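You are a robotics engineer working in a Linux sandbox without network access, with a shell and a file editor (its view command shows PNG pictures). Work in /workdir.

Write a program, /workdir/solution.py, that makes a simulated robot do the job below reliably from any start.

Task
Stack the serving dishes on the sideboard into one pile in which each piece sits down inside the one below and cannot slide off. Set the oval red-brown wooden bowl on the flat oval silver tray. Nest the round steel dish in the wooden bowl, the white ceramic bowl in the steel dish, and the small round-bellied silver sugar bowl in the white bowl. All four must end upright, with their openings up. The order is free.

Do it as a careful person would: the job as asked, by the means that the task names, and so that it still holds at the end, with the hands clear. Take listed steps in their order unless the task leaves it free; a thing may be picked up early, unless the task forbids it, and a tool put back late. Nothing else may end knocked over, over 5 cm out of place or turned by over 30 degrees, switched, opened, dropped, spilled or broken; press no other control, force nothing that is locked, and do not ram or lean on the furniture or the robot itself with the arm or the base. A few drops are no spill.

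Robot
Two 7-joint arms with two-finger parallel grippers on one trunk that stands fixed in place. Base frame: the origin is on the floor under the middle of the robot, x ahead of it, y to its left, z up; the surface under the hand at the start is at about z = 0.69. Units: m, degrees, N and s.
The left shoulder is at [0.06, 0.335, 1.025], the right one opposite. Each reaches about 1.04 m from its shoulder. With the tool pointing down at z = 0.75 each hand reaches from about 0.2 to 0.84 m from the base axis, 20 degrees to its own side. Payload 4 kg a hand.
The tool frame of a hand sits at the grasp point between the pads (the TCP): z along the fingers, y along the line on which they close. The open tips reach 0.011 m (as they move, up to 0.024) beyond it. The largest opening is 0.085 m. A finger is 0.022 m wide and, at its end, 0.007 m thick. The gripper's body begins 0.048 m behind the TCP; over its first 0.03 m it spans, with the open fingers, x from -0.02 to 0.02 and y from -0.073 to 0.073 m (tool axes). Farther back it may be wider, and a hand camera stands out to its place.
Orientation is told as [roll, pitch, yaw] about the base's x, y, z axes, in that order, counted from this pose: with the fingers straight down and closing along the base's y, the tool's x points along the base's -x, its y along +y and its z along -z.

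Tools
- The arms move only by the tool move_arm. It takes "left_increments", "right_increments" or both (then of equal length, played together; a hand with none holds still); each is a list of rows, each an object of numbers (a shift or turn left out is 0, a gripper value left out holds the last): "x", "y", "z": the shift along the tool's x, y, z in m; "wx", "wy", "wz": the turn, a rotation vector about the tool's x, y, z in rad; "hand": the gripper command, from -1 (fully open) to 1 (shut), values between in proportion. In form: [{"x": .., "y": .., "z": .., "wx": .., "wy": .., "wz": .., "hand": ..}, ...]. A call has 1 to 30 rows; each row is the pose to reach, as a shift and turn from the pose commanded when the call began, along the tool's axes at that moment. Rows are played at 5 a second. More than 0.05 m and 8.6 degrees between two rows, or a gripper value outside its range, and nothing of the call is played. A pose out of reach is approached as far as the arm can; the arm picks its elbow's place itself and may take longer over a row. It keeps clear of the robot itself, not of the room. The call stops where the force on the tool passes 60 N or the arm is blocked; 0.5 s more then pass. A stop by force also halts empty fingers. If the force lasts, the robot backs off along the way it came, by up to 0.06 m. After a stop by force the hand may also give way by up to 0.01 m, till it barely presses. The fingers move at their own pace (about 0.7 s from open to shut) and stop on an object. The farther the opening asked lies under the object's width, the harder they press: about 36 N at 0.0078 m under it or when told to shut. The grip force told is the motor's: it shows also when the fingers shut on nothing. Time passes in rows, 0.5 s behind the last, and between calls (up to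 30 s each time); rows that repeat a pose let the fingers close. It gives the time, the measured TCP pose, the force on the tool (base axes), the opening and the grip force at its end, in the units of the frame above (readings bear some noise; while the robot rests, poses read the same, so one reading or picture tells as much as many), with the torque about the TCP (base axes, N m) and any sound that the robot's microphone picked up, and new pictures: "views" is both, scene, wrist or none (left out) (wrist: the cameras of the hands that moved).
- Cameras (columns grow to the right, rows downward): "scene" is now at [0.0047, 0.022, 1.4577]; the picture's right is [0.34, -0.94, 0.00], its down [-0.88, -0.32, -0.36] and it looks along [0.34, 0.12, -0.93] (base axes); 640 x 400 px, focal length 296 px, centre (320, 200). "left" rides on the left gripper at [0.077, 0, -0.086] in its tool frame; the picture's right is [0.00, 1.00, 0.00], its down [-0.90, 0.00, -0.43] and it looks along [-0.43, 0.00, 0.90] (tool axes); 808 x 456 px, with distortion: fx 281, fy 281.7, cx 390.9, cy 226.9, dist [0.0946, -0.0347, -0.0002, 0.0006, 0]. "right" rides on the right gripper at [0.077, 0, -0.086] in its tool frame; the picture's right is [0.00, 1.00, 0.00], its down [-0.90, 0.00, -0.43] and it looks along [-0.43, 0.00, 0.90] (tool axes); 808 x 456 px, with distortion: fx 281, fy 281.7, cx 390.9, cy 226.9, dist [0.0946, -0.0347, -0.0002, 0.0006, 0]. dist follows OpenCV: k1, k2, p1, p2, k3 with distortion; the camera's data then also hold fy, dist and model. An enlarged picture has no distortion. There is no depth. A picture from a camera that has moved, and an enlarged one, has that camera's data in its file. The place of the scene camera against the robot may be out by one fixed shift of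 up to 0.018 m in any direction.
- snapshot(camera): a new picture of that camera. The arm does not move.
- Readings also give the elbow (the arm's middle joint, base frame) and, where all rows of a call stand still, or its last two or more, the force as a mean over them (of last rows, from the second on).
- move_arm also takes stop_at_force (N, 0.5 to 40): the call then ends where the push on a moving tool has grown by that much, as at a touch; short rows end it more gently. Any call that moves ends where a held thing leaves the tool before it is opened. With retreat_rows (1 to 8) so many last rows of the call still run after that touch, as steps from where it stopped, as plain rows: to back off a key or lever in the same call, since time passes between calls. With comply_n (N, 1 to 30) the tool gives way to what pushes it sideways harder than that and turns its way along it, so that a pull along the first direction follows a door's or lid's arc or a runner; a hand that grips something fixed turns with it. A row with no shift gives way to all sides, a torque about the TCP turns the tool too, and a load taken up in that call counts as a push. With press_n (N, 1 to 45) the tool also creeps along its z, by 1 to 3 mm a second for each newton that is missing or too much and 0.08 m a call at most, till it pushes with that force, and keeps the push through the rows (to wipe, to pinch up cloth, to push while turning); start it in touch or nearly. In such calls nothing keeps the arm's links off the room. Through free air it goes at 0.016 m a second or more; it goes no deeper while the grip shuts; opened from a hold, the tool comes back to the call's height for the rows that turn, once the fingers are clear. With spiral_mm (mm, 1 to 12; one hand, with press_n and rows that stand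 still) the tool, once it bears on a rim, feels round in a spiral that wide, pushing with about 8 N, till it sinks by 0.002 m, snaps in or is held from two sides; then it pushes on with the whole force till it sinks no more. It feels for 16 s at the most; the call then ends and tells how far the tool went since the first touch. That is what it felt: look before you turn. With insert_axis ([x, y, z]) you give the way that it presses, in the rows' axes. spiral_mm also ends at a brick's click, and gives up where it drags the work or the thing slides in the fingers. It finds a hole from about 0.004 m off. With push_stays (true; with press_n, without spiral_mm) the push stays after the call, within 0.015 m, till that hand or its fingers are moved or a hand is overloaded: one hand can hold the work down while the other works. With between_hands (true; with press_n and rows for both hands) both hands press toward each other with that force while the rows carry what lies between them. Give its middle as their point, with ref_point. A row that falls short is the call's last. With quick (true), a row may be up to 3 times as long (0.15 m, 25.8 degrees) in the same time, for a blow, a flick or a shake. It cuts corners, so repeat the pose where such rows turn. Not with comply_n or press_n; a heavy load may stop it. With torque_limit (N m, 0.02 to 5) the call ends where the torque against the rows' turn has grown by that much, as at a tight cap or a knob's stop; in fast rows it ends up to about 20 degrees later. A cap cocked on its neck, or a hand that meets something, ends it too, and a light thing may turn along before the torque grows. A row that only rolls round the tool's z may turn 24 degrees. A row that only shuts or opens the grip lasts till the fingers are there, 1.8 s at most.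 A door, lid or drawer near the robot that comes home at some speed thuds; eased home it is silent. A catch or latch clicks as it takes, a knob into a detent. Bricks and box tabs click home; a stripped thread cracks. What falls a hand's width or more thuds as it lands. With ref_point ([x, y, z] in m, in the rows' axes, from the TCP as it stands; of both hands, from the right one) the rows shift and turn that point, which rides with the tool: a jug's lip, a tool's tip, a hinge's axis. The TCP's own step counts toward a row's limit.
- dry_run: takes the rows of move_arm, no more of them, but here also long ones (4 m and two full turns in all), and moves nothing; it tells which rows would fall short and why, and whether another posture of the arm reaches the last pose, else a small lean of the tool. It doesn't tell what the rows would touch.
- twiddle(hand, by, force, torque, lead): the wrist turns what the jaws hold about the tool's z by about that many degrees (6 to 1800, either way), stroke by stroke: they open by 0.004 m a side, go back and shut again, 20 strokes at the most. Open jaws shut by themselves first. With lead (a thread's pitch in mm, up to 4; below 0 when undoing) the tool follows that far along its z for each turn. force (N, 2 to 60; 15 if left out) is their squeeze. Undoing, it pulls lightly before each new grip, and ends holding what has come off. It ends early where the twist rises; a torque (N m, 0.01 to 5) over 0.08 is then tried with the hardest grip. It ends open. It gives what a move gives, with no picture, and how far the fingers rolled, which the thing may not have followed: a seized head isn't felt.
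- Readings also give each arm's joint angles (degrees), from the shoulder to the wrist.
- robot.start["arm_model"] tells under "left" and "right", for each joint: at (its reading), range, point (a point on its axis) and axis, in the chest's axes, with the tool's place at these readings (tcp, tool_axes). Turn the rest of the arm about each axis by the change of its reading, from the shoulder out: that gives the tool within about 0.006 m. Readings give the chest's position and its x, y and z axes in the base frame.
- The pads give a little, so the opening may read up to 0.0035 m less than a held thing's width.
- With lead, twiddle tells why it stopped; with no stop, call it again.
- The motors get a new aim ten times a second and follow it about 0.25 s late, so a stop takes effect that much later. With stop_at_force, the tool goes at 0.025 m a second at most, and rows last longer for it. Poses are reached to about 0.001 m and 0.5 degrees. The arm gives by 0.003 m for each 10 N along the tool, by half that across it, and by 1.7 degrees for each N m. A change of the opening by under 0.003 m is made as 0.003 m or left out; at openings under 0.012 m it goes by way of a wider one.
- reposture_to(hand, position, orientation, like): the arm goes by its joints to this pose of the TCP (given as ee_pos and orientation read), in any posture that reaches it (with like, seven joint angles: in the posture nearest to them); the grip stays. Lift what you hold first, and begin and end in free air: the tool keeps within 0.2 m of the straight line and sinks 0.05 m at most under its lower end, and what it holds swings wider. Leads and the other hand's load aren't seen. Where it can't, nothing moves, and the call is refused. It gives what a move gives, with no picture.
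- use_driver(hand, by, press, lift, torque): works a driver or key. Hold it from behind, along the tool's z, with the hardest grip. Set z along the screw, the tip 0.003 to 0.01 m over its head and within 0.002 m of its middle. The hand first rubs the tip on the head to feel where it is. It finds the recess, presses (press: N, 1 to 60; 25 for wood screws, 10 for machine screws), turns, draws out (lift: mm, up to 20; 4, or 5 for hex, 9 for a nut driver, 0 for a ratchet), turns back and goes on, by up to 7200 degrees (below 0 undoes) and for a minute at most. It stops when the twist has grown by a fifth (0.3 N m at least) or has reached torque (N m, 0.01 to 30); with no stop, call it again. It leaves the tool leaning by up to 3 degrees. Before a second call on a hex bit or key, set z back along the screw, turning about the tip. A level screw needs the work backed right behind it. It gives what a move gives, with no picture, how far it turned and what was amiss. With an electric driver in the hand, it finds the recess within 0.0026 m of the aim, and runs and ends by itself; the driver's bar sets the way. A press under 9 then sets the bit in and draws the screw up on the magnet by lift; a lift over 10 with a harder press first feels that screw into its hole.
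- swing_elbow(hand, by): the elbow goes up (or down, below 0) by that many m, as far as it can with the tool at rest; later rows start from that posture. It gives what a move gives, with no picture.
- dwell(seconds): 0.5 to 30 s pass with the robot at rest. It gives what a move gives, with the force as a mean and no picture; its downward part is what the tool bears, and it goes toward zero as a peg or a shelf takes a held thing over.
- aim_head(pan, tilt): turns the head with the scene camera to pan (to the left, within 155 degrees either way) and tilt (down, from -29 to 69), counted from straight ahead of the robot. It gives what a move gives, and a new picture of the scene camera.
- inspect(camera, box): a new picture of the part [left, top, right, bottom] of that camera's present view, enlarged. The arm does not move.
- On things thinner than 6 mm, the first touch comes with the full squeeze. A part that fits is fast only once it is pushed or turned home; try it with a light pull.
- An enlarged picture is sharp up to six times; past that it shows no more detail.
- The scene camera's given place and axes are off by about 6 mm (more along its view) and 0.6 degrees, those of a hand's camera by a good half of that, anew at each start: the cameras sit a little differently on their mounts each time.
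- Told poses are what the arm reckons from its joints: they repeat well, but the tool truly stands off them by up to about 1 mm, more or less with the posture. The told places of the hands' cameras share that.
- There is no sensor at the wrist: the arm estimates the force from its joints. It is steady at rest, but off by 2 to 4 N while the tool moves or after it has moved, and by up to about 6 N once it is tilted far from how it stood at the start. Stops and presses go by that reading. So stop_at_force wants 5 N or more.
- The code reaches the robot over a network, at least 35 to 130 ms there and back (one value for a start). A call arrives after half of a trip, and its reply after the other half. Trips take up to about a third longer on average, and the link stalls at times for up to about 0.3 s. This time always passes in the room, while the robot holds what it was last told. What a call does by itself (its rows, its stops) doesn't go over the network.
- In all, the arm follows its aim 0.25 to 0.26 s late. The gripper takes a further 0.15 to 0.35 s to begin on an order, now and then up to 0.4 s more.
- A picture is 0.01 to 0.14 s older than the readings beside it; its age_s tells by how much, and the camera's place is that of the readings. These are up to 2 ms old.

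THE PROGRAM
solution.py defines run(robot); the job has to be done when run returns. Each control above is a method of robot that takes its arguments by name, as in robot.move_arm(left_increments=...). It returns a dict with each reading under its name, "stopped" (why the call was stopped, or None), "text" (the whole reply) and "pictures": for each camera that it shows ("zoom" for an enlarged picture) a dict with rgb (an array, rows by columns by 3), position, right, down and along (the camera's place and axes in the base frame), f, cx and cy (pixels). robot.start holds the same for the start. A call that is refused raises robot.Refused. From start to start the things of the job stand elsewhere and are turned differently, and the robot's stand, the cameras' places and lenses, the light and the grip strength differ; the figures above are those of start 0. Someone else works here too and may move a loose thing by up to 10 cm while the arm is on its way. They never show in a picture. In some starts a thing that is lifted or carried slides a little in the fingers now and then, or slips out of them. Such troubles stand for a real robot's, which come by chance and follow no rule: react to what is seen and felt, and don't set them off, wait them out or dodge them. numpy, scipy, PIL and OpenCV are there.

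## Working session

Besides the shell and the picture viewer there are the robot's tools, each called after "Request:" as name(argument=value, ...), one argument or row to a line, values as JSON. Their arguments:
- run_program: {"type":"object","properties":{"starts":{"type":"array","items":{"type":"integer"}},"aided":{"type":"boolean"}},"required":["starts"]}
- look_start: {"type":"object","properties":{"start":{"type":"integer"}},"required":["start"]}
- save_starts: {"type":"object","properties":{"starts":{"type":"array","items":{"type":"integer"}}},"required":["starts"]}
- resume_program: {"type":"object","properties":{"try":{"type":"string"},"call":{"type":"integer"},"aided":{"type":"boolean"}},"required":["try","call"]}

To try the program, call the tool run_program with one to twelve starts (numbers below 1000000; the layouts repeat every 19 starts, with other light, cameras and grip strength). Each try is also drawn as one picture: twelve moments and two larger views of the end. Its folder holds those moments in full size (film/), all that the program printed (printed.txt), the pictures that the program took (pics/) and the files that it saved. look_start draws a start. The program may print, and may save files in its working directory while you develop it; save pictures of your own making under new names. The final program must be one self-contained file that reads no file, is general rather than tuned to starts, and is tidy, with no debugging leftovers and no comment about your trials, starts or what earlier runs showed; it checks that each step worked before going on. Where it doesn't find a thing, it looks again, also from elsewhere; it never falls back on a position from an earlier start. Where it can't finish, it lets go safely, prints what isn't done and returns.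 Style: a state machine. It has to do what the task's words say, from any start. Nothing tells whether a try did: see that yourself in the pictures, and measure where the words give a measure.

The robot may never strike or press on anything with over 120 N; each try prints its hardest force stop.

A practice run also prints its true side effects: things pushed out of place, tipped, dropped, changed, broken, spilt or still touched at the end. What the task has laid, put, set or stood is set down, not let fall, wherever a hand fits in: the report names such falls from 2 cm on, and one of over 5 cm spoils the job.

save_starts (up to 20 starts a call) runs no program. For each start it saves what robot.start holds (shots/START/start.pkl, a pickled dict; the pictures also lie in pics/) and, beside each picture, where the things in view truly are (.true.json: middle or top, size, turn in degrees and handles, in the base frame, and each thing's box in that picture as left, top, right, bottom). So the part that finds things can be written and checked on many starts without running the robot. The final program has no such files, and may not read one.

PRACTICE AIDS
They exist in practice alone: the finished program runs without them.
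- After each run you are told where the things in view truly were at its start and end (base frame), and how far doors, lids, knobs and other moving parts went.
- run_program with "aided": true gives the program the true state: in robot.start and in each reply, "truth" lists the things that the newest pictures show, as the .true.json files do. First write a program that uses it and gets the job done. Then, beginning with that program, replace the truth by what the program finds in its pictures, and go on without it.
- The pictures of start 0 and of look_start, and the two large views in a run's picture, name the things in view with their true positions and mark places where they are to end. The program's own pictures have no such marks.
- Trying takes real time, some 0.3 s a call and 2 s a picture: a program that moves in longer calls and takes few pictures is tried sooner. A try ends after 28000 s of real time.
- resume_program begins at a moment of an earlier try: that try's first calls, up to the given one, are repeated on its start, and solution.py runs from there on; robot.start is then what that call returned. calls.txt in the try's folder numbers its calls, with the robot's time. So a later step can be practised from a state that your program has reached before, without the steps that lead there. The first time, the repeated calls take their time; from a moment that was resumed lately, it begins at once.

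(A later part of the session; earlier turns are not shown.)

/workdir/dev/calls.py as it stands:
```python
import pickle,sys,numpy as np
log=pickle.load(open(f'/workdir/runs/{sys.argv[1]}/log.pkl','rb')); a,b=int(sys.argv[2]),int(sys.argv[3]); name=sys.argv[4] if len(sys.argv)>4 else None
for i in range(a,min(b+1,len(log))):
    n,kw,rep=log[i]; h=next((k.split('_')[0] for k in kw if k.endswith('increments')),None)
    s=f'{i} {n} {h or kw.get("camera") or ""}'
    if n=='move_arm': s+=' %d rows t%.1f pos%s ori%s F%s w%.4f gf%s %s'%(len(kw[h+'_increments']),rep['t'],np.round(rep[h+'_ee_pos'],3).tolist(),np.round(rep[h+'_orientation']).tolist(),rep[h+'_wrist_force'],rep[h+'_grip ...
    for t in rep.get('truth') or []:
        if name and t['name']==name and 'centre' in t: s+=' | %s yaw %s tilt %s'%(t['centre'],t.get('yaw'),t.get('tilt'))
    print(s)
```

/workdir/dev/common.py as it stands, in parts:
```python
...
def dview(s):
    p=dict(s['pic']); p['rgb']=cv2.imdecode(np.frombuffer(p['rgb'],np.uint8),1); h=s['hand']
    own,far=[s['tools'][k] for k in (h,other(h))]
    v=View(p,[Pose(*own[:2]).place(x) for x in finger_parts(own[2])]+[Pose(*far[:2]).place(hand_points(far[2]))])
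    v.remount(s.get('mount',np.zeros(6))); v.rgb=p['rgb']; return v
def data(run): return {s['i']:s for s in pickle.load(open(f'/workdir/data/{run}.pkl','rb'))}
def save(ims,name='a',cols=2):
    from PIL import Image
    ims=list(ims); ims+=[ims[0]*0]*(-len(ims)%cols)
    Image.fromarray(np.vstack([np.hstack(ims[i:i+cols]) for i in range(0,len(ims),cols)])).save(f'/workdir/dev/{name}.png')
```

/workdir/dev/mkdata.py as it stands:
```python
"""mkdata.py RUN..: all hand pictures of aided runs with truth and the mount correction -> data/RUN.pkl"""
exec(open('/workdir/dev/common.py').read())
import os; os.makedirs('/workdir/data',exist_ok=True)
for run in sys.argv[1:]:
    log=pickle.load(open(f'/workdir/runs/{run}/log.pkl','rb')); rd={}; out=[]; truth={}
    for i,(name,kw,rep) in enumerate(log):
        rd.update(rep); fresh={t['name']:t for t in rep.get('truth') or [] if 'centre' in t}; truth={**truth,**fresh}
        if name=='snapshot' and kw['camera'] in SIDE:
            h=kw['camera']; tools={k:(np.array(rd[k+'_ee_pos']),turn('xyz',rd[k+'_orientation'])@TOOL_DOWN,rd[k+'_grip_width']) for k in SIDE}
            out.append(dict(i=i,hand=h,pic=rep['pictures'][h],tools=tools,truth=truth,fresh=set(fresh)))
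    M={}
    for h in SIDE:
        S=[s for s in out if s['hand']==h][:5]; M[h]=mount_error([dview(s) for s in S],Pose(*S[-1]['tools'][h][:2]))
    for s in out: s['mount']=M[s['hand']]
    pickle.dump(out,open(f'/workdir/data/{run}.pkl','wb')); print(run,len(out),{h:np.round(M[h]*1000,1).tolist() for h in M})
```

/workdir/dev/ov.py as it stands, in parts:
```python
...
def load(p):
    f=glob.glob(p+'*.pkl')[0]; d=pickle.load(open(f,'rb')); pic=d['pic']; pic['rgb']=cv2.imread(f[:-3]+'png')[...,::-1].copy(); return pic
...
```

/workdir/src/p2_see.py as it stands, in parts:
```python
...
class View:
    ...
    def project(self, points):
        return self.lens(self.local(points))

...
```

```bash
cd /workdir; cat src/p5_job.py
```

```text
# ---------------------------------------------------------------- the job

LOOKOUTS = [((0.46, 0.16, 1.08), (15, 14, -28)), ((0.30, 0.30, 1.05), (0, -12, 10)),
            ((0.40, 0.55, 1.08), (-15, 8, 50)), ((0.42, 0.36, 1.05), (0, 25, 85)),
            ((0.31, 0.30, 1.09), (0, 20, 180))]  # for the left hand; it rests at the last
ELBOW_OUT = [-45, 26, -80, 87, 24, 88, 148]
SEARCH_AREA = (0.15, -0.9), (0.78, 0.85)
MOST_SETBACKS = 16


def lookout(hand, position, angles):
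    side = SIDE[hand]
    return Pose(np.multiply(position, (1, side, 1)), turn("xyz", np.multiply(angles, (side, 1, side))) @ TOOL_DOWN)


def around(pose, reach):
    return pose.p[:2] - reach, pose.p[:2] + reach


def piled_height(dish):
    return TABLE + TRAY.height + sum(each.seat for each in PILE[:PILE.index(dish) + 1])


def stands_at(pose, height):
    return abs(pose.p[2] - height) < 0.009 and pose.tilt < 10


def nested(dish, pose, base, base_pose):
    """Whether a dish sits upright and all the way down in the one below."""
    along, across, _ = level(base_pose.p, base_pose.yaw).inverse().place(pose.p)
    centred = np.hypot(along / (0.028 if base.oval else 0.02), across / 0.02) < 1
    aligned = not dish.oval or abs(wrapped(pose.yaw - base_pose.yaw, 180)) < 15
    return centred and aligned and stands_at(pose, base_pose.p[2] + dish.seat)


def settled(fit, start):
    """Fit a dish that stands somewhere: level at a usual height, unless another pose fits much better."""
    height = min(TABLE + fit.dish.height, piled_height(fit.dish), key=lambda usual: abs(usual - start.p[2]))
    flat = fit.refine(level([*start.p[:2], height], start.yaw), (0.006, 0.006, 0, 0, 0, 5), rounds=9, count=200)
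    if flat.quality > SURE and stands_at(start, TABLE + fit.dish.height):
        return flat
    free = fit.refine(start, (0.006, 0.006, 0.005, 6, 6, 5))
    return free if free.quality > flat.quality + 0.2 and not stands_at(free.pose, height) else flat


class State(Enum):
    GET_READY = auto()
    SWEEP = auto()
    SURVEY = auto()
    CHOOSE = auto()
    REACH = auto()
    GRIP = auto()
    CARRY = auto()
    LOWER = auto()
    PUT_BACK = auto()
    SET_DOWN = auto()
    RELEASE = auto()
    GIVE_UP = auto()
    END = auto()


@dataclass
class Errand:
    """One dish on its way into its base, or, with no base, to some other place."""
    dish: Dish
    base: Dish
    hand: str
    pinched: Pose  # the dish in the tool's frame, as planned
    origin: Pose
    target: Pose
    hitches: int = 0

    def __post_init__(self):
        self.lodged = self.pinched  # the same after its last slide
        self.held = self.pinched  # the same as last seen

    def tool_at(self, pose):
        return pose @ self.held.inverse()

    @property
    def loose(self):
        """Whether the dish has slid to the fingertips or swung far."""
        return self.held.inverse().place(TIP * UP)[2] > -0.012 or apart(self.held, self.pinched)[1] > 14

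    def watch(self, tool, own_view, far_view):
        """See how the dish lies in the hand: its wall can slide out of the pads and swing about their middle."""
        fit, pads = Fit(self.dish, [own_view.blurred(), far_view]), backed(tool, -0.012)
        best = stay = fit.refine(tool @ self.lodged, (0.001, 0.001, 0.0012, 1.5, 1, 1), pads, rounds=9, count=200)
        for slide in (0.004, 0.01, 0.018) if aside(best.pose, self.origin) > 0.01 else ():
            spread = (0.0015, 0.0015, 0.003, 2 + 400 * slide, 3 + 500 * slide, 1.5)
            slid = fit.refine(backed(tool, -slide) @ self.pinched, spread, pads)
            if slid.quality > max(best.quality, stay.quality + 0.1, FAINT):
                best, self.lodged = slid, tool.inverse() @ slid.pose
        if best.quality > FAINT:
            self.held = tool.inverse() @ best.pose


class Job:
    def __init__(self, robot):
        self.robot, self.arms = robot, Arms(robot)
        self.mounts = {}
        self.poses = {}
        self.clutter = np.full(GRID.shape[:2], LEVELS[-1], np.float32)
        self.front = None
        self.errand = None
        self.close_views = []
        self.bad_picks = []
        self.setbacks = 0

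    def run(self):
        state = State.GET_READY
        while state is not State.END:
            state = getattr(self, state.name.lower())()

    def setback(self, what, then, weight=1):
        print(what)
        self.setbacks += weight
        return then

    # ---- moving about

    def room(self, without=None):
        return Room(self.clutter, {dish: pose for dish, pose in self.poses.items() if dish is not without})

    def fly(self, hand, goal):
        return self.arms.move(hand, flight(hand, self.arms.tool(hand), goal, self.room(), self.arms.opening(hand)))

    def straighten(self, hand, yaw=127):
        """Lift the hand to its own side and bring its arm into the posture with the elbow out."""
        goal, joints = lookout(hand, (0.42, 0.3, 1.1), (0, 0, yaw)), np.subtract(ELBOW_OUT, [0] * 6 + [yaw])
        if apart(self.arms.tool(hand), goal)[0] > 0.005:
            self.fly(hand, goal)
        if abs(joints - self.arms.readings[hand + "_joint angles"]).max() > 15:
            try:
                self.arms.call("reposture_to", hand=hand, position=goal.p.tolist(),
                               orientation=[0, 0, SIDE[hand] * yaw], like=joints.tolist())
            except self.robot.Refused:
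                print(f"The {hand} arm keeps its posture.")

    def rest(self):
        """Both hands to their resting lookouts, the lower one first."""
        for hand in sorted(SIDE, key=lambda each: self.arms.tool(each).p[2]):
            goal = lookout(hand, *LOOKOUTS[-1])
            if apart(self.arms.tool(hand), goal)[0] > 0.005:
                self.straighten(hand)
                self.fly(hand, goal)
            if self.arms.opening(hand) < 0.08:
                self.arms.grip(hand, FULL_OPENING)

    def stand_by(self, hand, *work):
        """Post the idle hand as a lookout, well clear of the other hand's poses."""
        reached = [SIDE[hand] * point[1] for tool in work for point in (tool.p, backed(tool, WRIST).p)]
        goal = lookout(hand, (0.31, max(max(reached) + 0.3, 0.3), 1.07), (12, 18, 180))
        if apart(self.arms.tool(hand), goal)[0] > 0.015:
            self.fly(hand, goal)

    # ---- finding the dishes

    def look(self, hand):
        picture = self.robot.snapshot(camera=hand)["pictures"][hand]
        own, far = self.arms.tool(hand), self.arms.tool(other(hand))
        view = View(picture, [own.place(part) for part in finger_parts(self.arms.opening(hand))]
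                    + [far.place(hand_points(self.arms.opening(other(hand))))])
        view.remount(self.mounts.get(hand, np.zeros(6)))
        return view

    def find(self, dish, views, everywhere=False):
        """Where a dish is now, or None. It may stand under the next one of the pile."""
        known, upper = self.poses.get(dish), NEXT.get(dish)
        hiders = [self.poses[each].place(body(each)) for each in PILE[PILE.index(dish) + 1:] if each in self.poses]
        cover = self.poses.get(upper)
        if not (known and cover and stands_at(cover, piled_height(upper))):
            return self.find_bare(Fit(dish, views, hiders), everywhere)
        if upper.a > dish.a:
            # The wider dish hides this one, but can stand so high only on it.
            return known if aside(known, cover) < 0.02 else level(cover.p - upper.seat * UP)
        edge = Fit(dish, views, hiders, "shaded" if dish is TRAY else None)
        under = edge.refine(level([*cover.p[:2], piled_height(dish)], known.yaw), (0.008, 0.008, 0, 0, 0, 5))
        if aside(known, cover) < 0.04:
            stay = edge.refine(known, (0.001, 0.001, 0, 0, 0, 1))
            if under.quality > max(stay.quality + 0.2, LIKELY):
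                return under.pose
            if stay.quality > FAINT:
                return known
        return self.find_bare(Fit(dish, views, hiders), everywhere) or (under.pose if under.quality > LIKELY else None)

    def find_bare(self, fit, everywhere):
        """Where a dish stands in the open, or None. The place where it was last known is tried first."""
        dish, known = fit.dish, self.poses.get(fit.dish)
        best = stay = settled(fit, known) if known else Sighting(None, 0, 0)
        if stay.quality < SURE or stay.seen < 0.5:
            starts = fit.search(TABLE + dish.height, *(SEARCH_AREA if everywhere else around(known, 0.16)))
            if dish not in (TRAY, WOOD) and WOOD in self.poses:
                starts += fit.search(piled_height(dish), *around(self.poses[WOOD], 0.12), keep=1)
            best = max((settled(fit, start) for start in starts), key=lambda each: each.support)
            if best.support < max(stay.support, 0) + 0.3:
                best = stay
        if best.support > 0.3:
            return fit.face_handle(best.pose) if dish is SUGAR else best.pose
        return known if stay.support > -0.15 else None

    def find_all(self, views, everywhere=False):
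        """Bring the dishes' poses up to date, from the top of the pile down. Gives those that weren't found."""
        missing = []
        for dish in reversed(PILE):
            pose = self.find(dish, views, everywhere)
            if pose:
                self.poses[dish] = pose
            else:
                missing.append(dish)
        return missing

    def open_links(self):
        """The dishes that aren't nested yet, each with its base, from the bottom up."""
        return [(dish, base) for base, dish in NEXT.items() if not (
            dish in self.poses and base in self.poses and nested(dish, self.poses[dish], base, self.poses[base]))]

    # ---- planning an errand

    def seat_in(self, dish, base, yaw):
        """The pose in which a dish sits in its base; a single handle gets some room."""
        return level([*self.poses[base].p[:2], piled_height(dish)], yaw) @ level((-0.06 * sum(dish.handles), 0, 0))

    def plan_aside(self, dish, near):
        ys = [pose.p[1] for pose in self.poses.values()]
        spot = self.room().free_spot(dish, near, self.front, (min(ys) - 0.4, max(ys)))
        return None if spot is None else self.plan(dish, None, [level(spot, yaw) for yaw in range(0, 360, 15)])

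    def plan_nesting(self, dish, base):
        yaws = self.poses[base].yaw + np.arange(0, 360, 180 if dish.oval else 15)
        return self.plan(dish, base, [self.seat_in(dish, base, yaw) for yaw in yaws])

    def plan(self, dish, base, targets):
        """The best hand, grasp and target that the arm can carry through, or None."""
        pose, room = self.poses[dish], self.room(dish)
        entering, leaving = hand_points(ENTRY_OPENING), hand_points(EXIT_OPENING)
        options = []
        for grasp, awkward in grasps(dish):
            pick, places = pose @ grasp, [target @ grasp for target in targets]
            tight = awkward + 3 * (room.crowding(pick.place(entering))
                                   + room.crowding(np.array([place.place(leaving) for place in places])))
            for hand in SIDE:
                failed = sum(hand == each and apart(pick, bad)[0] < 0.04 for each, bad in self.bad_picks)
                costs = tight + 5 * failed + strain(hand, pick) + [
                    strain(hand, place) + abs(swing(hand, pick, place)) / 150 for place in places]
                options.append((costs.min(), Errand(dish, base, hand, grasp.inverse(), pose, targets[costs.argmin()])))
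        options = sorted((option for option in options if option[0] < 50), key=lambda option: option[0])
        for first in range(0, len(options), 20):
            routed = [(cost, errand, *haul(errand.hand, dish, pose, errand.target, errand.held, room, self.front))
                      for cost, errand in options[first:first + 20]]
            for _, errand, _, route in sorted(routed, key=lambda option: option[0] + option[2]):
                hand, pick, place = errand.hand, errand.tool_at(pose), errand.tool_at(errand.target)
                self.stand_by(other(hand), pick, place)
                self.straighten(hand)
                way_in = flight(hand, self.arms.tool(hand), backed(pick, 0.06), room, ENTRY_OPENING)
                if self.arms.can_reach(hand, [*way_in, pick, pick, *route, backed(place, 0.06), place]):
                    return errand
        return None

    def hitch(self, what):
        """Try once more with the dish in hand, or else put it back."""
        self.errand.hitches += 1
        return State.CARRY if self.errand.hitches < 4 else self.setback(what, State.PUT_BACK)

    # ---- states

    def get_ready(self):
        for hand in sorted(SIDE, key=lambda each: SIDE[each] * self.arms.tool(each).p[1]):
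            self.straighten(hand, 0)
        return State.SWEEP

    def sweep(self):
        """Look from many sides: set the cameras right, find the dishes and map the clutter."""
        views = []
        for hand in SIDE:
            own = []
            for position, angles in LOOKOUTS:
                self.fly(hand, lookout(hand, position, angles))
                own.append(self.look(hand))
            if hand not in self.mounts:
                self.mounts[hand] = mount_error(own, self.arms.tool(hand))
                for view in own:
                    view.remount(self.mounts[hand])
            views += own
        missing = self.find_all(views, everywhere=True)
        if missing:
            again = State.GET_READY if self.setbacks < MOST_SETBACKS else State.GIVE_UP
            return self.setback("Not found: " + ", ".join(dish.name for dish in missing), again, 6)
        self.clutter[:] = LEVELS[-1]
        carve(self.clutter, views, self.poses)
        if self.front is None:
            self.front = min(pose.p[0] for pose in self.poses.values())
        return State.CHOOSE

    def survey(self):
        """A quick look from the resting places, to check the last step and to see what has moved."""
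        self.rest()
        views, self.close_views = self.close_views + [self.look(hand) for hand in SIDE], []
        if self.find_all(views):
            return State.GET_READY
        carve(self.clutter, views, self.poses)
        return State.CHOOSE

    def choose(self):
        links = self.open_links()
        if not links:
            print("The pile is complete.")
            return State.END
        if self.setbacks >= MOST_SETBACKS:
            return State.GIVE_UP
        dish, base = links[0]
        in_the_way = [upper for upper in PILE[PILE.index(dish) + 1:] for lower in (dish, base)
                      if aside(self.poses[upper], self.poses[lower]) < lower.b]
        if in_the_way:
            dish = in_the_way[-1]
            self.errand = self.plan_aside(dish, self.poses[dish].p)
        else:
            self.errand = (self.plan_nesting(dish, base)
                           or self.plan_aside(dish, (self.poses[dish].p + self.poses[base].p) / 2))
        if self.errand is None:
            return self.setback(f"No way to move the {dish.name}.", State.GET_READY, 4)
        if self.errand.base is None:
            return self.setback(f"The {dish.name} has to go to a free spot first.", State.REACH)
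        if aside(self.errand.origin, self.errand.target) < 0.05:
            return self.setback(f"The {dish.name} doesn't sit right.", State.REACH)
        return State.REACH

    def reach(self):
        """Bring the open fingers over the rim, with a look at the dish before and after the way down."""
        errand = self.errand
        dish, hand = errand.dish, errand.hand

        def still_there():
            sighting = settled(Fit(dish, [self.look(hand)]), errand.origin)
            shift, angle = apart(sighting.pose, errand.origin)
            return sighting.pose if sighting.quality > LIKELY and shift < 0.012 and angle < 12 else None

        self.arms.grip(hand, ENTRY_OPENING)
        if not self.fly(hand, backed(errand.tool_at(errand.origin), 0.06)):
            self.bad_picks.append((hand, errand.tool_at(errand.origin)))
            return self.setback(f"The hand didn't get to the {dish.name}.", State.SURVEY)
        pose = still_there()
        if not pose:
            return self.setback(f"The {dish.name} isn't where it was.", State.SURVEY)
        if aside(pose, errand.origin) > 0.005:
            errand.origin = self.poses[dish] = pose
        pick = errand.tool_at(errand.origin)
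        if not self.arms.move(hand, [backed(pick, 0.04), pick], 0.006, guard=9):
            self.bad_picks.append((hand, pick))
            return self.setback(f"The fingers met something at the {dish.name}.", State.RELEASE)
        if not still_there():
            return self.setback(f"The {dish.name} isn't between the fingers.", State.RELEASE)
        return State.GRIP

    def grip(self):
        dish, hand = self.errand.dish, self.errand.hand
        self.arms.grip(hand, 0)
        if not self.arms.holding(hand):
            return self.setback(f"The fingers missed the {dish.name}.", State.RELEASE)
        self.arms.move(hand, [self.arms.tool(hand).shifted(0.025 * UP)], 0.012)
        return State.CARRY

    def carry(self):
        """Look at the dish in the hand and at its base, then go one stretch of the way."""
        errand = self.errand
        dish, base, hand = errand.dish, errand.base, errand.hand
        tool = self.arms.tool(hand)
        self.poses[dish] = tool @ errand.held
        if not self.arms.holding(hand):
            return self.setback(f"The {dish.name} slipped out.", State.RELEASE)
        views = [self.look(hand), self.look(other(hand))]
        errand.watch(tool, *views)
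        pose = self.poses[dish] = tool @ errand.held
        room = self.room(dish)
        if (errand.loose or errand.hitches) and room.is_free(dish, pose) and pose.p[0] > self.front - 0.02:
            return self.setback(f"The {dish.name} needs a new grip.", State.SET_DOWN)
        base_pose = base and self.find(base, views)
        if base_pose and aside(base_pose, self.poses[base]) > 0.008:
            spin = wrapped(base_pose.yaw - self.poses[base].yaw, 180) if dish.oval else 0
            self.poses[base] = base_pose
            errand.target, room = self.seat_in(dish, base, errand.target.yaw + spin), self.room(dish)
        route = haul(hand, dish, pose, errand.target, errand.held, room, self.front)[1]
        if aside(pose, errand.target) < 0.015 and apart(tool, route[-1])[1] < 10:
            return State.LOWER if base_pose or not base else self.hitch(f"The {base.name} isn't to be seen.")
        gone = np.cumsum([apart(first, last)[0] for first, last in zip([tool, *route], route)])
        leg = route if gone[-1] < 0.3 else route[:np.searchsorted(gone, min(0.3, gone[-1] - 0.2)) + 1]
        if not self.arms.move(hand, leg, 0.028, guard=12 if errand.loose else None) and self.arms.holding(hand):
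            return self.hitch(f"The {dish.name} can't be carried on.")
        return State.CARRY

    def lower(self):
        errand = self.errand
        hand, place = errand.hand, errand.tool_at(errand.target)
        above = place.shifted((self.arms.tool(hand).p[2] - place.p[2]) * UP)
        self.arms.move(hand, [above, place.shifted(-0.002 * UP)], 0.005, guard=7)
        self.poses[errand.dish] = self.arms.tool(hand) @ errand.held
        if self.arms.holding(hand) and self.arms.tool(hand).p[2] - place.p[2] > 0.011:
            self.arms.move(hand, [above], 0.015)
            return self.hitch(f"The {errand.dish.name} doesn't go down.")
        return State.RELEASE

    def put_back(self):
        """Take the dish back to where it stood, unless that is what has failed."""
        errand = self.errand
        self.bad_picks.append((errand.hand, errand.tool_at(errand.origin)))
        if errand.target is errand.origin:
            return State.SET_DOWN
        errand.base, errand.target, errand.hitches = None, errand.origin, 0
        return State.CARRY

    def set_down(self):
        """Lower the dish, as it hangs, onto what is under it."""
        errand = self.errand
        dish, hand = errand.dish, errand.hand
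        tool, pose = self.arms.tool(hand), self.poses[dish]
        standing = self.poses[dish] = level([*pose.p[:2], TABLE + dish.height], pose.yaw)
        drop = backed(tool, -TIP).p[2] - backed(errand.tool_at(standing), -TIP).p[2]
        self.arms.move(hand, [tool.shifted(-drop * UP)], 0.005, guard=7)
        return State.RELEASE

    def release(self):
        """Loosen the grip so that the dish settles between the pads, then open it and back away."""
        hand = self.errand.hand
        if self.arms.holding(hand):
            self.arms.grip(hand, self.arms.opening(hand) + 0.005)
        if self.arms.opening(hand) < EXIT_OPENING - 0.002:
            self.arms.grip(hand, EXIT_OPENING)
        self.arms.move(hand, [backed(self.arms.tool(hand), 0.08)], 0.015, guard=12)
        self.close_views = [self.look(hand), self.look(other(hand))]
        return State.SURVEY

    def give_up(self):
        self.rest()
        for dish, base in self.open_links():
            print(f"Not done: the {dish.name} doesn't sit in the {base.name}.")
        return State.END


def run(robot):
    Job(robot).run()
```

```bash
cd /workdir; ls runs/019_start50 runs/019_start50/film | head -40; sed -n 160,180p runs/019_start50/calls.txt | cut -c1-250; python dev/calls.py 019_start50 160 168 'silver sugar bowl' | cut -c1-300
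```

```text
runs/019_start50:
calls.txt
film
film.png
log.pkl
pics
printed.txt
solution.py
trace.txt

runs/019_start50/film:
00_0s.png
01_37s.png
02_59s.png
03_109s.png
04_140s.png
05_187s.png
06_222s.png
07_280s.png
08_358s.png
09_451s.png
10_528s.png
11_624s.png
160 352.4 s snapshot
161 354.4 s move_arm
162 355.8 s move_arm
163 355.8 s snapshot
164 356.0 s snapshot
165 358.4 s move_arm
166 360.2 s move_arm
167 364.2 s move_arm
168 364.2 s snapshot
169 364.4 s snapshot
170 367.2 s move_arm
171 370.4 s move_arm
172 372.6 s move_arm
173 375.4 s move_arm
174 378.4 s move_arm
175 378.5 s snapshot
176 378.7 s snapshot
177 389.1 s move_arm
178 390.9 s move_arm
179 397.5 s move_arm
180 399.3 s move_arm
160 snapshot left | [0.384, 0.456, 0.729] yaw -68.0 tilt 0
161 move_arm left 3 rows t354.4 pos[0.347, 0.468, 0.768] ori[16.0, 0.0, 84.0] F[0.7, -1.0, 1.2] w0.0096 gf32.8  | [0.381, 0.455, 0.729] yaw -69.0 tilt 0
162 move_arm left 4 rows t355.8 pos[0.347, 0.468, 0.793] ori[16.0, 0.0, 84.0] F[0.4, -1.8, -1.1] w0.0096 gf32.7  | [0.381, 0.455, 0.754] yaw -69.0 tilt 0
163 snapshot left | [0.381, 0.455, 0.754] yaw -69.0 tilt 0
164 snapshot right | [0.381, 0.455, 0.753] yaw -69.0 tilt 0
165 move_arm left 7 rows t358.4 pos[0.347, 0.371, 0.85] ori[16.0, -1.0, 84.0] F[1.6, 0.3, 0.4] w0.0000 gf25.2 stopped in row 7 (left hand): the held thing left the tool;  | [0.273, 0.403, 0.742] yaw -120.0 tilt 98
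166 move_arm left 3 rows t360.2 pos[0.347, 0.371, 0.85] ori[16.0, -1.0, 84.0] F[1.7, 0.7, 0.4] w0.0220 gf0.1  | [0.29, 0.333, 0.724] yaw -107.0 tilt 60
167 move_arm left 9 rows t364.2 pos[0.37, 0.367, 0.927] ori[16.0, -1.0, 84.0] F[-0.2, 0.2, -0.6] w0.0220 gf0.1  | [0.29, 0.333, 0.724] yaw -107.0 tilt 60
168 snapshot left | [0.29, 0.333, 0.724] yaw -107.0 tilt 60
```

View /workdir/runs/019_start50/film.png

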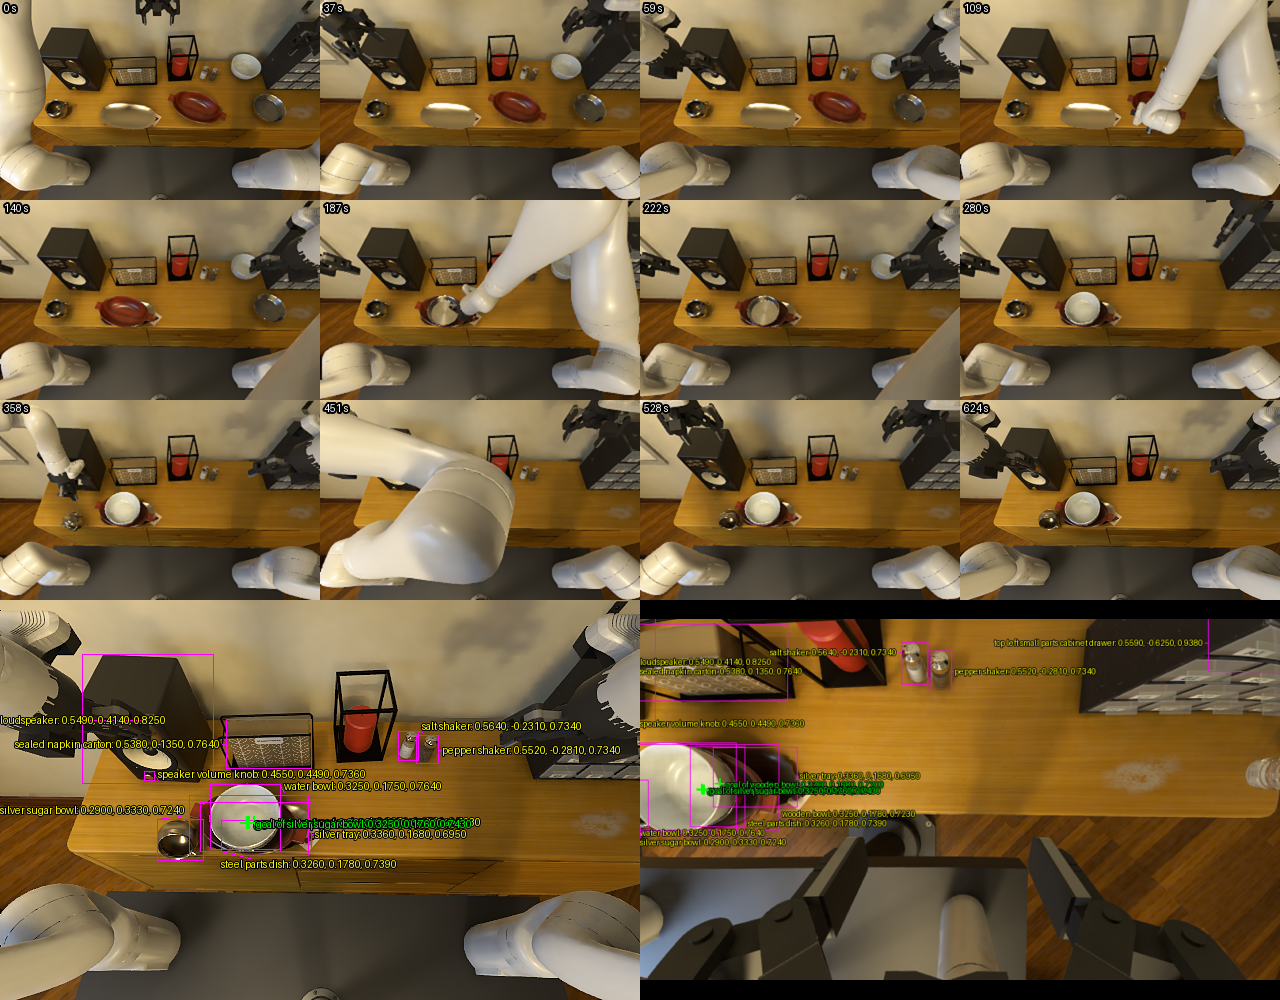

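```bash
cd /workdir; ls runs/019_start50/pics | sed -n 1,200p | tr '\n' ' ' | cut -c1-3000; cat dev/common.py; cat dev/hook.py; cat dev/build.sh
```

```text
000_left.json 000_left.png 000_right.json 000_right.png 000_scene.json 000_scene.png 008_left.json 008_left.png 011_left.json 011_left.png 013_left.json 013_left.png 016_left.json 016_left.png 018_left.json 018_left.png 021_right.json 021_right.png 023_right.json 023_right.png 026_right.json 026_right.png 028_right.json 028_right.png 031_right.json 031_right.png 041_right.json 041_right.png 043_right.json 043_right.png 047_right.json 047_right.png 048_left.json 048_left.png 050_right.json 050_right.png 051_left.json 051_left.png 054_right.json 054_right.png 055_left.json 055_left.png 061_right.json 061_right.png 062_left.json 062_left.png 071_left.json 071_left.png 072_right.json 072_right.png 080_right.json 080_right.png 082_right.json 082_right.png 085_right.json 085_right.png 086_left.json 086_left.png 089_right.json 089_right.png 090_left.json 090_left.png 092_right.json 092_right.png 093_left.json 093_left.png 095_right.json 095_right.png 096_left.json 096_left.png 102_right.json 102_right.png 103_left.json 103_left.png 113_left.json 113_left.png 114_right.json 114_right.png 121_right.json 121_right.png 124_right.json 124_right.png 127_right.json 127_right.png 128_left.json 128_left.png 130_right.json 130_right.png 131_left.json 131_left.png 134_right.json 134_right.png 135_left.json 135_left.png 137_right.json 137_right.png 138_left.json 138_left.png 140_right.json 140_right.png 141_left.json 141_left.png 144_right.json 144_right.png 145_left.json 145_left.png 150_right.json 150_right.png 151_left.json 151_left.png 159_left.json 159_left.png 160_right.json 160_right.png 167_left.json 167_left.png 169_left.json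 169_left.png 172_left.json 172_left.png 173_right.json 173_right.png 179_left.json 179_left.png 180_right.json 180_right.png 187_left.json 187_left.png 189_left.json 189_left.png 192_left.json 192_left.png 193_right.json 193_right.png 198_left.json 198_left.png 199_right.json 199_right.png 206_left.json 206_left.png 207_right.json 207_right.png 215_left.json 215_left.png 217_left.json 217_left.png 219_left.json 219_left.png 221_left.json 221_left.png 223_left.json 223_left.png 226_right.json 226_right.png 228_right.json 228_right.png 230_right.json 230_right.png 232_right.json 232_right.png 234_right.json 234_right.png 243_left.json 243_left.png 246_left.json 246_left.png 248_left.json 248_left.png 250_left.json 250_left.png 252_left.json 252_left.png 254_right.json 254_right.png 256_right.json 256_right.png 258_right.json 258_right.png 260_right.json 260_right.png 263_right.json 263_right.png 272_left.json 272_left.png 274_left.json 274_left.png 276_left.json 276_left.png 278_left.json 278_left.png 280_left.json 280_left.png 282_right.json 282_right.png 284_right.json 284_right.png 286_right.json 286_right.png 289_right.json 289_right.png 
import sys,pickle,glob,time; sys.path.insert(0,'/workdir/dev')
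exec(''.join(open(f).read() for f in sorted(glob.glob('/workdir/src/p*_*.py'))))
import ov
T=pickle.load(open('/workdir/dev/truth19.pkl','rb'))
TN={TRAY:'silver tray',WOOD:'wooden bowl',STEEL:'steel parts dish',WHITE:'water bowl',SUGAR:'silver sugar bowl'}
def true_pose(d,t):
    c=np.array(t['centre'],float); yaw=t['yaw']
    if d is SUGAR: c[:2]-=0.0105*np.array([np.cos(np.radians(yaw)),np.sin(np.radians(yaw))])
    c[2]+=d.height/2
    return level(c,yaw)
def shots(run):
    """(call index, hand, picture, tool pose, opening, truth) for each hand picture of a run"""
    log=pickle.load(open(f'/workdir/runs/{run}/log.pkl','rb')); rd={}; out=[]
    for i,(name,kw,rep) in enumerate(log):
        rd.update(rep)
        for h,p in rep['pictures'].items():
            if h in SIDE and i:
                p=dict(p); p['rgb']=cv2.imdecode(np.frombuffer(p['rgb'],np.uint8),1)
                out.append((i,h,p,Pose(np.array(rd[h+'_ee_pos']),turn('xyz',rd[h+'_orientation'])@TOOL_DOWN),rd[h+'_grip_width'],{t['name']:t for t in rep.get('truth') or [] if 'centre' in t}))
    return out
def show(v,items=(),mask=True):
    im=np.clip(np.exp(unpacked(v.tones)*1.6+4.1)-12,0,255).astype(np.uint8)
    if mask:
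        cs,_=cv2.findContours((v.clear<200).astype(np.uint8),cv2.RETR_LIST,cv2.CHAIN_APPROX_NONE); cv2.drawContours(im,cs,-1,(0,0,255),1)
    for d,pose,col in items:
        for p in v.project(pose.place(d.rim(0,60))): cv2.circle(im,(int(p[0]*16),int(p[1]*16)),12,col,-1,cv2.LINE_AA,4)
    return im
def sweep(run,n=5):
    S=shots(run); out=[]; M={}
    for h in ('right','left'):
        vs=[mkview(p,t,w) for i,hh,p,t,w,_ in S if hh==h][:n]; M[h]=m=mount_error(vs)
        for v in vs: v.remount(m)
        out+=vs
    return out,M

def mkview(p,t,w): return View(p,[t.place(x) for x in finger_parts(w)])
def dview(s):
    p=dict(s['pic']); p['rgb']=cv2.imdecode(np.frombuffer(p['rgb'],np.uint8),1); h=s['hand']
    own,far=[s['tools'][k] for k in (h,other(h))]
    v=View(p,[Pose(*own[:2]).place(x) for x in finger_parts(own[2])]+[Pose(*far[:2]).place(hand_points(far[2]))])
    v.remount(s.get('mount',np.zeros(6))); v.rgb=p['rgb']; return v
def data(run): return {s['i']:s for s in pickle.load(open(f'/workdir/data/{run}.pkl','rb'))}
def save(ims,name='a',cols=2):
    from PIL import Image
    ims=list(ims); ims+=[ims[0]*0]*(-len(ims)%cols)
    Image.fromarray(np.vstack([np.hstack(ims[i:i+cols]) for i in range(0,len(ims),cols)])).save(f'/workdir/dev/{name}.png')

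import pickle as _pk, time as _time
_TN={TRAY:'silver tray',WOOD:'wooden bowl',STEEL:'steel parts dish',WHITE:'water bowl',SUGAR:'silver sugar bowl'}
_SN={TRAY:'tray',WOOD:'wood',STEEL:'steel',WHITE:'white',SUGAR:'sugar'}
class _Tap:
    def __init__(s, robot):
        s._r=robot; s.start=robot.start; s.Refused=robot.Refused; s.log=[]; s.truth={}; s.busy=(); s.out=[]; s.t=0; s._add('start',{},robot.start)
    def _add(s,name,kw,rep):
        rep=dict(rep); s.t=rep.get('t',s.t); i=len(s.log)
        rep['pictures']={c:{**p,'rgb':cv2.imencode('.png',np.ascontiguousarray(p['rgb']))[1].tobytes()} for c,p in (rep.get('pictures') or {}).items()}
        s.log.append((name,kw,rep))
        for t in rep.get('truth') or []:
            if 'centre' in t:
                o=s.truth.get(t['name']); s.truth[t['name']]=t
                if o and t['name'] not in s.busy and np.linalg.norm(np.subtract(o['centre'],t['centre']))>0.005: s.out.append('**MOVED@%d %s %s->%s yaw %s->%s tilt %s'%(i,t['name'],o['centre'],t['centre'],o.get('yaw'),t.get('yaw'),t.get('tilt')))
        if rep.get('stopped'): s.out.append('!!@%d %s'%(i,rep['stopped'][10:75]))
        txt=rep.get('text') or ''
        if name=='dry_run' and 'short' in txt: s.out.append('dry:'+txt[:5]+txt[txt.find('('):][:48])
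        if name=='move_arm' and 'out of reach' in txt: s.out.append('SHORT@%d '%i+txt[txt.find('(',txt.find('out of reach')):][:75].split('\n')[0])
        if 'leant' in txt: s.out.append('!!LEANT@%d '%i+[l for l in txt.split('\n') if 'leant' in l][0])
        if name=='move_arm' and 'sound' in txt: s.out.append('SOUND@%d '%i+txt[txt.find('sound'):][:60].split('\n')[0])
    def __getattr__(s,name):
        f=getattr(s._r,name)
        def g(**kw):
            rep=f(**kw); s._add(name,kw,rep); return rep
        return g
def _err(tap,d,p):
    t=tap.truth.get(_TN[d])
    if not t: return ' [%.3f %.3f %.3f] t%.0f'%(*p.p,p.tilt)
    c=np.array(t['centre'],float); yaw=np.radians(t['yaw'])
    if d is SUGAR: c[:2]-=0.0105*np.array([np.cos(yaw),np.sin(yaw)])
    e=(p.p-p.R[:,2]*d.height/2-c)*1000
    return ' e%d,%d,%d'%tuple(np.round(e))+(' t%.0f/%s'%(p.tilt,t.get('tilt')) if p.tilt>.5 or t.get('tilt') else '')+(' y%.0f'%wrapped(p.yaw-t['yaw'],180 if d.oval else 360) if d.handles else '')
def _traced(tap,write):
    global print
    j=Job(tap); out=tap.out; qs=[]; held=[]; inside=[0]
    ref0=Fit.refine; find0=Job.find; set0=settled; print0=print
    def ref(s,start,spread,pivot=None,*a,**k):
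        r=ref0(s,start,spread,pivot,*a,**k)
        if pivot is not None: held.append(r)
        elif not inside[0]: qs.append('c%.2f'%r.quality)
        return r
    def sett(fit,start):
        inside[0]+=1; r=set0(fit,start); inside[0]-=1
        qs.append('%.2f/%.1f'%(r.quality,r.seen)+(_err(tap,fit.dish,r.pose) if st.name=='REACH' else '')); return r
    def find(s,d,*a,**k):
        qs.clear(); r=find0(s,d,*a,**k); out.append('%s %s%s'%(_SN[d],' '.join(qs),_err(tap,d,r) if r else ' NONE')); qs.clear(); return r
    Fit.refine=ref; Job.find=find; globals()['settled']=sett
    globals()['print']=lambda *a: (print0(*a),out.append('>>> '+' '.join(map(str,a))))
    st=State.GET_READY
    try:
        while st is not State.END:
            e=j.errand; tap.busy=(_TN[e.dish],) if e and st.name in('GRIP','CARRY','LOWER','RELEASE','PUT_BACK','SET_DOWN') else ()
            if st.name=='CARRY': tool0=j.arms.tool(e.hand); n0=len(tap.log); 
            if st.name=='CARRY':
                look0=j.look; snap={}
                def look(h): v=look0(h); snap.update(tap.truth); return v
                j.look=look
            nx=getattr(j,st.name.lower())(); e=j.errand
            if st.name=='CARRY': del j.look
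            if held:
                b=Sighting(tool0@e.held,0,held[0].seen); h=e.held; now=tap.truth; tap.truth=snap; up=h.R[:,2]; g=h.inverse()
                out.insert(0,'HELD %s/%.1f%s lean%.0f pitch%.0f deep%.0f'%(','.join('%.2f'%x.quality for x in held),b.seen,_err(tap,e.dish,b.pose),np.degrees(np.arcsin(up[1]*np.sign(h.p[1])*-1)),np.degrees(np.arcsin(up[0])),-g.place(UP*TIP)[2]*1e3)); tap.truth=now; held.clear()
            if st.name=='REACH': out[:0]=qs; qs.clear()
            if st.name=='CHOOSE' and nx.name=='REACH':
                pk,pl=e.tool_at(e.origin),e.tool_at(e.target); az=lambda t,p: np.degrees(np.arctan2(*(t.p-p.p)[1::-1]))
                out.append('%s %s->%s side %.0f->%.0f yaw %.0f->%.0f'%(e.hand,_SN[e.dish],_SN.get(e.base),az(pk,e.origin),az(pl,e.target),sum(wrist_twist(e.hand,pk)),sum(wrist_twist(e.hand,pl))))
            if st.name in('GRIP','LOWER','SET_DOWN'): out.append('w%.4f Fz%.0f'%(j.arms.opening(e.hand),j.arms.readings[e.hand+'_wrist_force'][2]))
            if out: write('%3d %3.0fs %-6s %s\n'%(len(tap.log)-1,tap.t,st.name,' | '.join(dict.fromkeys(out))))
            out.clear(); st=nx
    finally:
        Fit.refine=ref0; Job.find=find0; globals()['settled']=set0; globals()['print']=print0
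        if out: write('... '+' | '.join(out)+'\n')
    return j
def run(robot):
    tap=_Tap(robot)
    with open('trace.txt','w') as f:
        try: _traced(tap,lambda s:(f.write(s),f.flush()))
        finally: _pk.dump(tap.log,open('log.pkl','wb'))
#!/bin/bash
cd /workdir; cat src/p[1-5]_*.py > solution.py; [ "$1" = final ] || cat dev/hook.py >> solution.py; python3 -c "import ast;ast.parse(open('/workdir/solution.py').read())"; wc -l solution.py
```

```bash
cd /workdir; python dev/mkdata.py 019_start50 | tail -1; cat > dev/t20.py <<'E'
from common import *
D=data('019_start50'); print(sorted(D))
ims=[]
for i in [163,168,175,182,184,186]:
    if i not in D: continue
    v=dview(D[i]); c=np.array([0.29,0.333,0.724]) if i>165 else np.array([0.381,0.455,0.754])
    px=v.project(c[None])[0]; d=np.linalg.norm(c-v.origin); r=int(281*0.09/d)+5
    im=cv2.getRectSubPix(v.rgb,(2*r,2*r),tuple(map(float,px))); ims.append(cv2.resize(im,(400,400),interpolation=cv2.INTER_CUBIC)); print(i,v.origin.round(3),px)
save(ims,cols=3)
E
cd dev; python t20.py
```

```text
019_start50 108 {'left': [-1.4, 2.0, 1.4, -12.9, -2.5, -0.7], 'right': [1.5, -0.6, 3.4, -8.8, -0.6, -4.8]}
[6, 8, 10, 12, 14, 16, 18, 20, 22, 24, 31, 33, 36, 37, 39, 40, 42, 43, 48, 49, 56, 57, 63, 65, 68, 69, 71, 72, 74, 75, 77, 78, 83, 84, 92, 93, 99, 101, 104, 105, 107, 108, 110, 111, 113, 114, 116, 117, 119, 120, 125, 126, 133, 134, 140, 142, 144, 145, 151, 152, 158, 160, 163, 164, 168, 169, 175, 176, 183, 185, 187, 189, 191, 193, 195, 197, 199, 201, 209, 211, 213, 215, 217, 219, 221, 223, 225, 227, 235, 237, 239, 241, 243, 245, 247, 249, 251, 253, 261, 263, 265, 267, 269, 271, 273, 275, 277, 279]
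163 [0.364 0.391 0.875] [296.9487  244.67245]
168 [0.387 0.289 1.008] [409.13367 119.5917 ]
175 [0.35  0.301 1.196] [372.76105 232.50308]
```

```bash
cd /workdir; cat runs/019_start50/printed.txt; python - <<'E'
import pickle
log=pickle.load(open('runs/019_start50/log.pkl','rb'))
print(log[165][1]); print(log[165][2]['text'][:900])
print([t for t in log[168][2]['truth'] if 'sugar' in t['name']])
E
```

```text
The sugar bowl isn't between the fingers.
The sugar bowl slipped out.
Not found: sugar bowl
Not found: sugar bowl
Not found: sugar bowl
Not found: sugar bowl
Not done: the sugar bowl doesn't sit in the white bowl.
{'left_increments': [{'x': 0.002287450903437571, 'y': -0.0006540808520447, 'z': 0.0014194062794229412, 'wx': -0.0022684066147845732, 'wy': -0.011678390716399645, 'wz': -0.003363064264233182}, {'x': 0.01591323179957882, 'y': 0.0007143499797412911, 'z': -0.008454892074690967, 'wx': -0.0022684066147845732, 'wy': -0.011678390716399645, 'wz': -0.003363064264233182}, {'x': 0.03523086944424875, 'y': 0.0028651620754641255, 'z': -0.02318842676432553, 'wx': -0.0022684066147845732, 'wy': -0.011678390716399645, 'wz': -0.003363064264233182}, {'x': 0.05681875319049551, 'y': 0.005173113619289023, 'z': -0.03932020681658721, 'wx': -0.0022684066147845732, 'wy': -0.011678390716399645, 'wz': -0.003363064264233182}, {'x': 0.07763150071741493, 'y': 0.00650267026791429, 'z': -0.05175181426826936, 'wx': -0.0022684066147845732, 'wy': -0.011678390716399645, 'wz': -0.003363064264233182}, {'x': 0.09380844911399078, 'y': 0.006146036791064444, 'z': -0.05657005347930888, 'wx': -0.0022684066147845732, 'wy': -0.011678390716399645, 'wz': -0.003363064264233182}, {'x': 0.09958193515183428, 'y': 0.006018755776824626, 'z': -0.058289663144244996, 'wx': -0.0022684066147845732, 'wy': -0.011678390716399645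, 'wz': -0.003363064264233182}]}
t: 358.4
left_ee_pos: [0.3473, 0.371, 0.8496]
left_orientation: [16.2, -0.9, 84.1]
left_wrist_force: [1.6, 0.3, 0.4]
left_moment: [0.03, 0.17, 0.1]
left_grip_width: 0.0
left_grip_force: 25.2
left_joint angles: [-47.4, 47.8, -68.3, 115.8, 43.7, 70.2, 51.4]
left_elbow: [0.2609, 0.563, 1.3119]
right_ee_pos: [0.3105, -0.2993, 1.0698]
right_orientation: [-11.9, 18.0, 179.9]
right_wrist_force: [-0.4, 0.3, -0.2]
right_moment: [0.03, 0.07, -0.03]
right_grip_width: 0.0848
right_grip_force: 0.0
right_joint angles: [-109.7, 35.2, -138.1, 120.8, 23.0, 65.7, -33.5]
right_elbow: [-0.0359, -0.5491, 1.3709]
left joints allow a turn about the tool's z of: [160.0, -360.0]
chest position: [-0.0, 0.0, 1.0249]
chest axes: [[1.0, 0.0001, 0.0], [-0.0001, 1.0, 0.0], [0.0, 0.0, 1.0]]
head pan, tilt: [0.6, 63.4]
stopped in row 7 (left hand): the held thing left the tool; the commanded pose is now the measured one
[{'name': 'silver sugar bowl', 'centre': [0.29, 0.333, 0.724], 'size': [0.113, 0.089, 0.077], 'yaw': -107.0, 'tilt': 60, 'foot_top_z': [0.642, 0.805]}]
```

```bash
cd /workdir/dev; sed -i 's/\[163,168,175,182,184,186\]/[163,168,175,183,185,187,189,191,199]/' t20.py; python t20.py >/dev/null
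```

```text
(no output)
```

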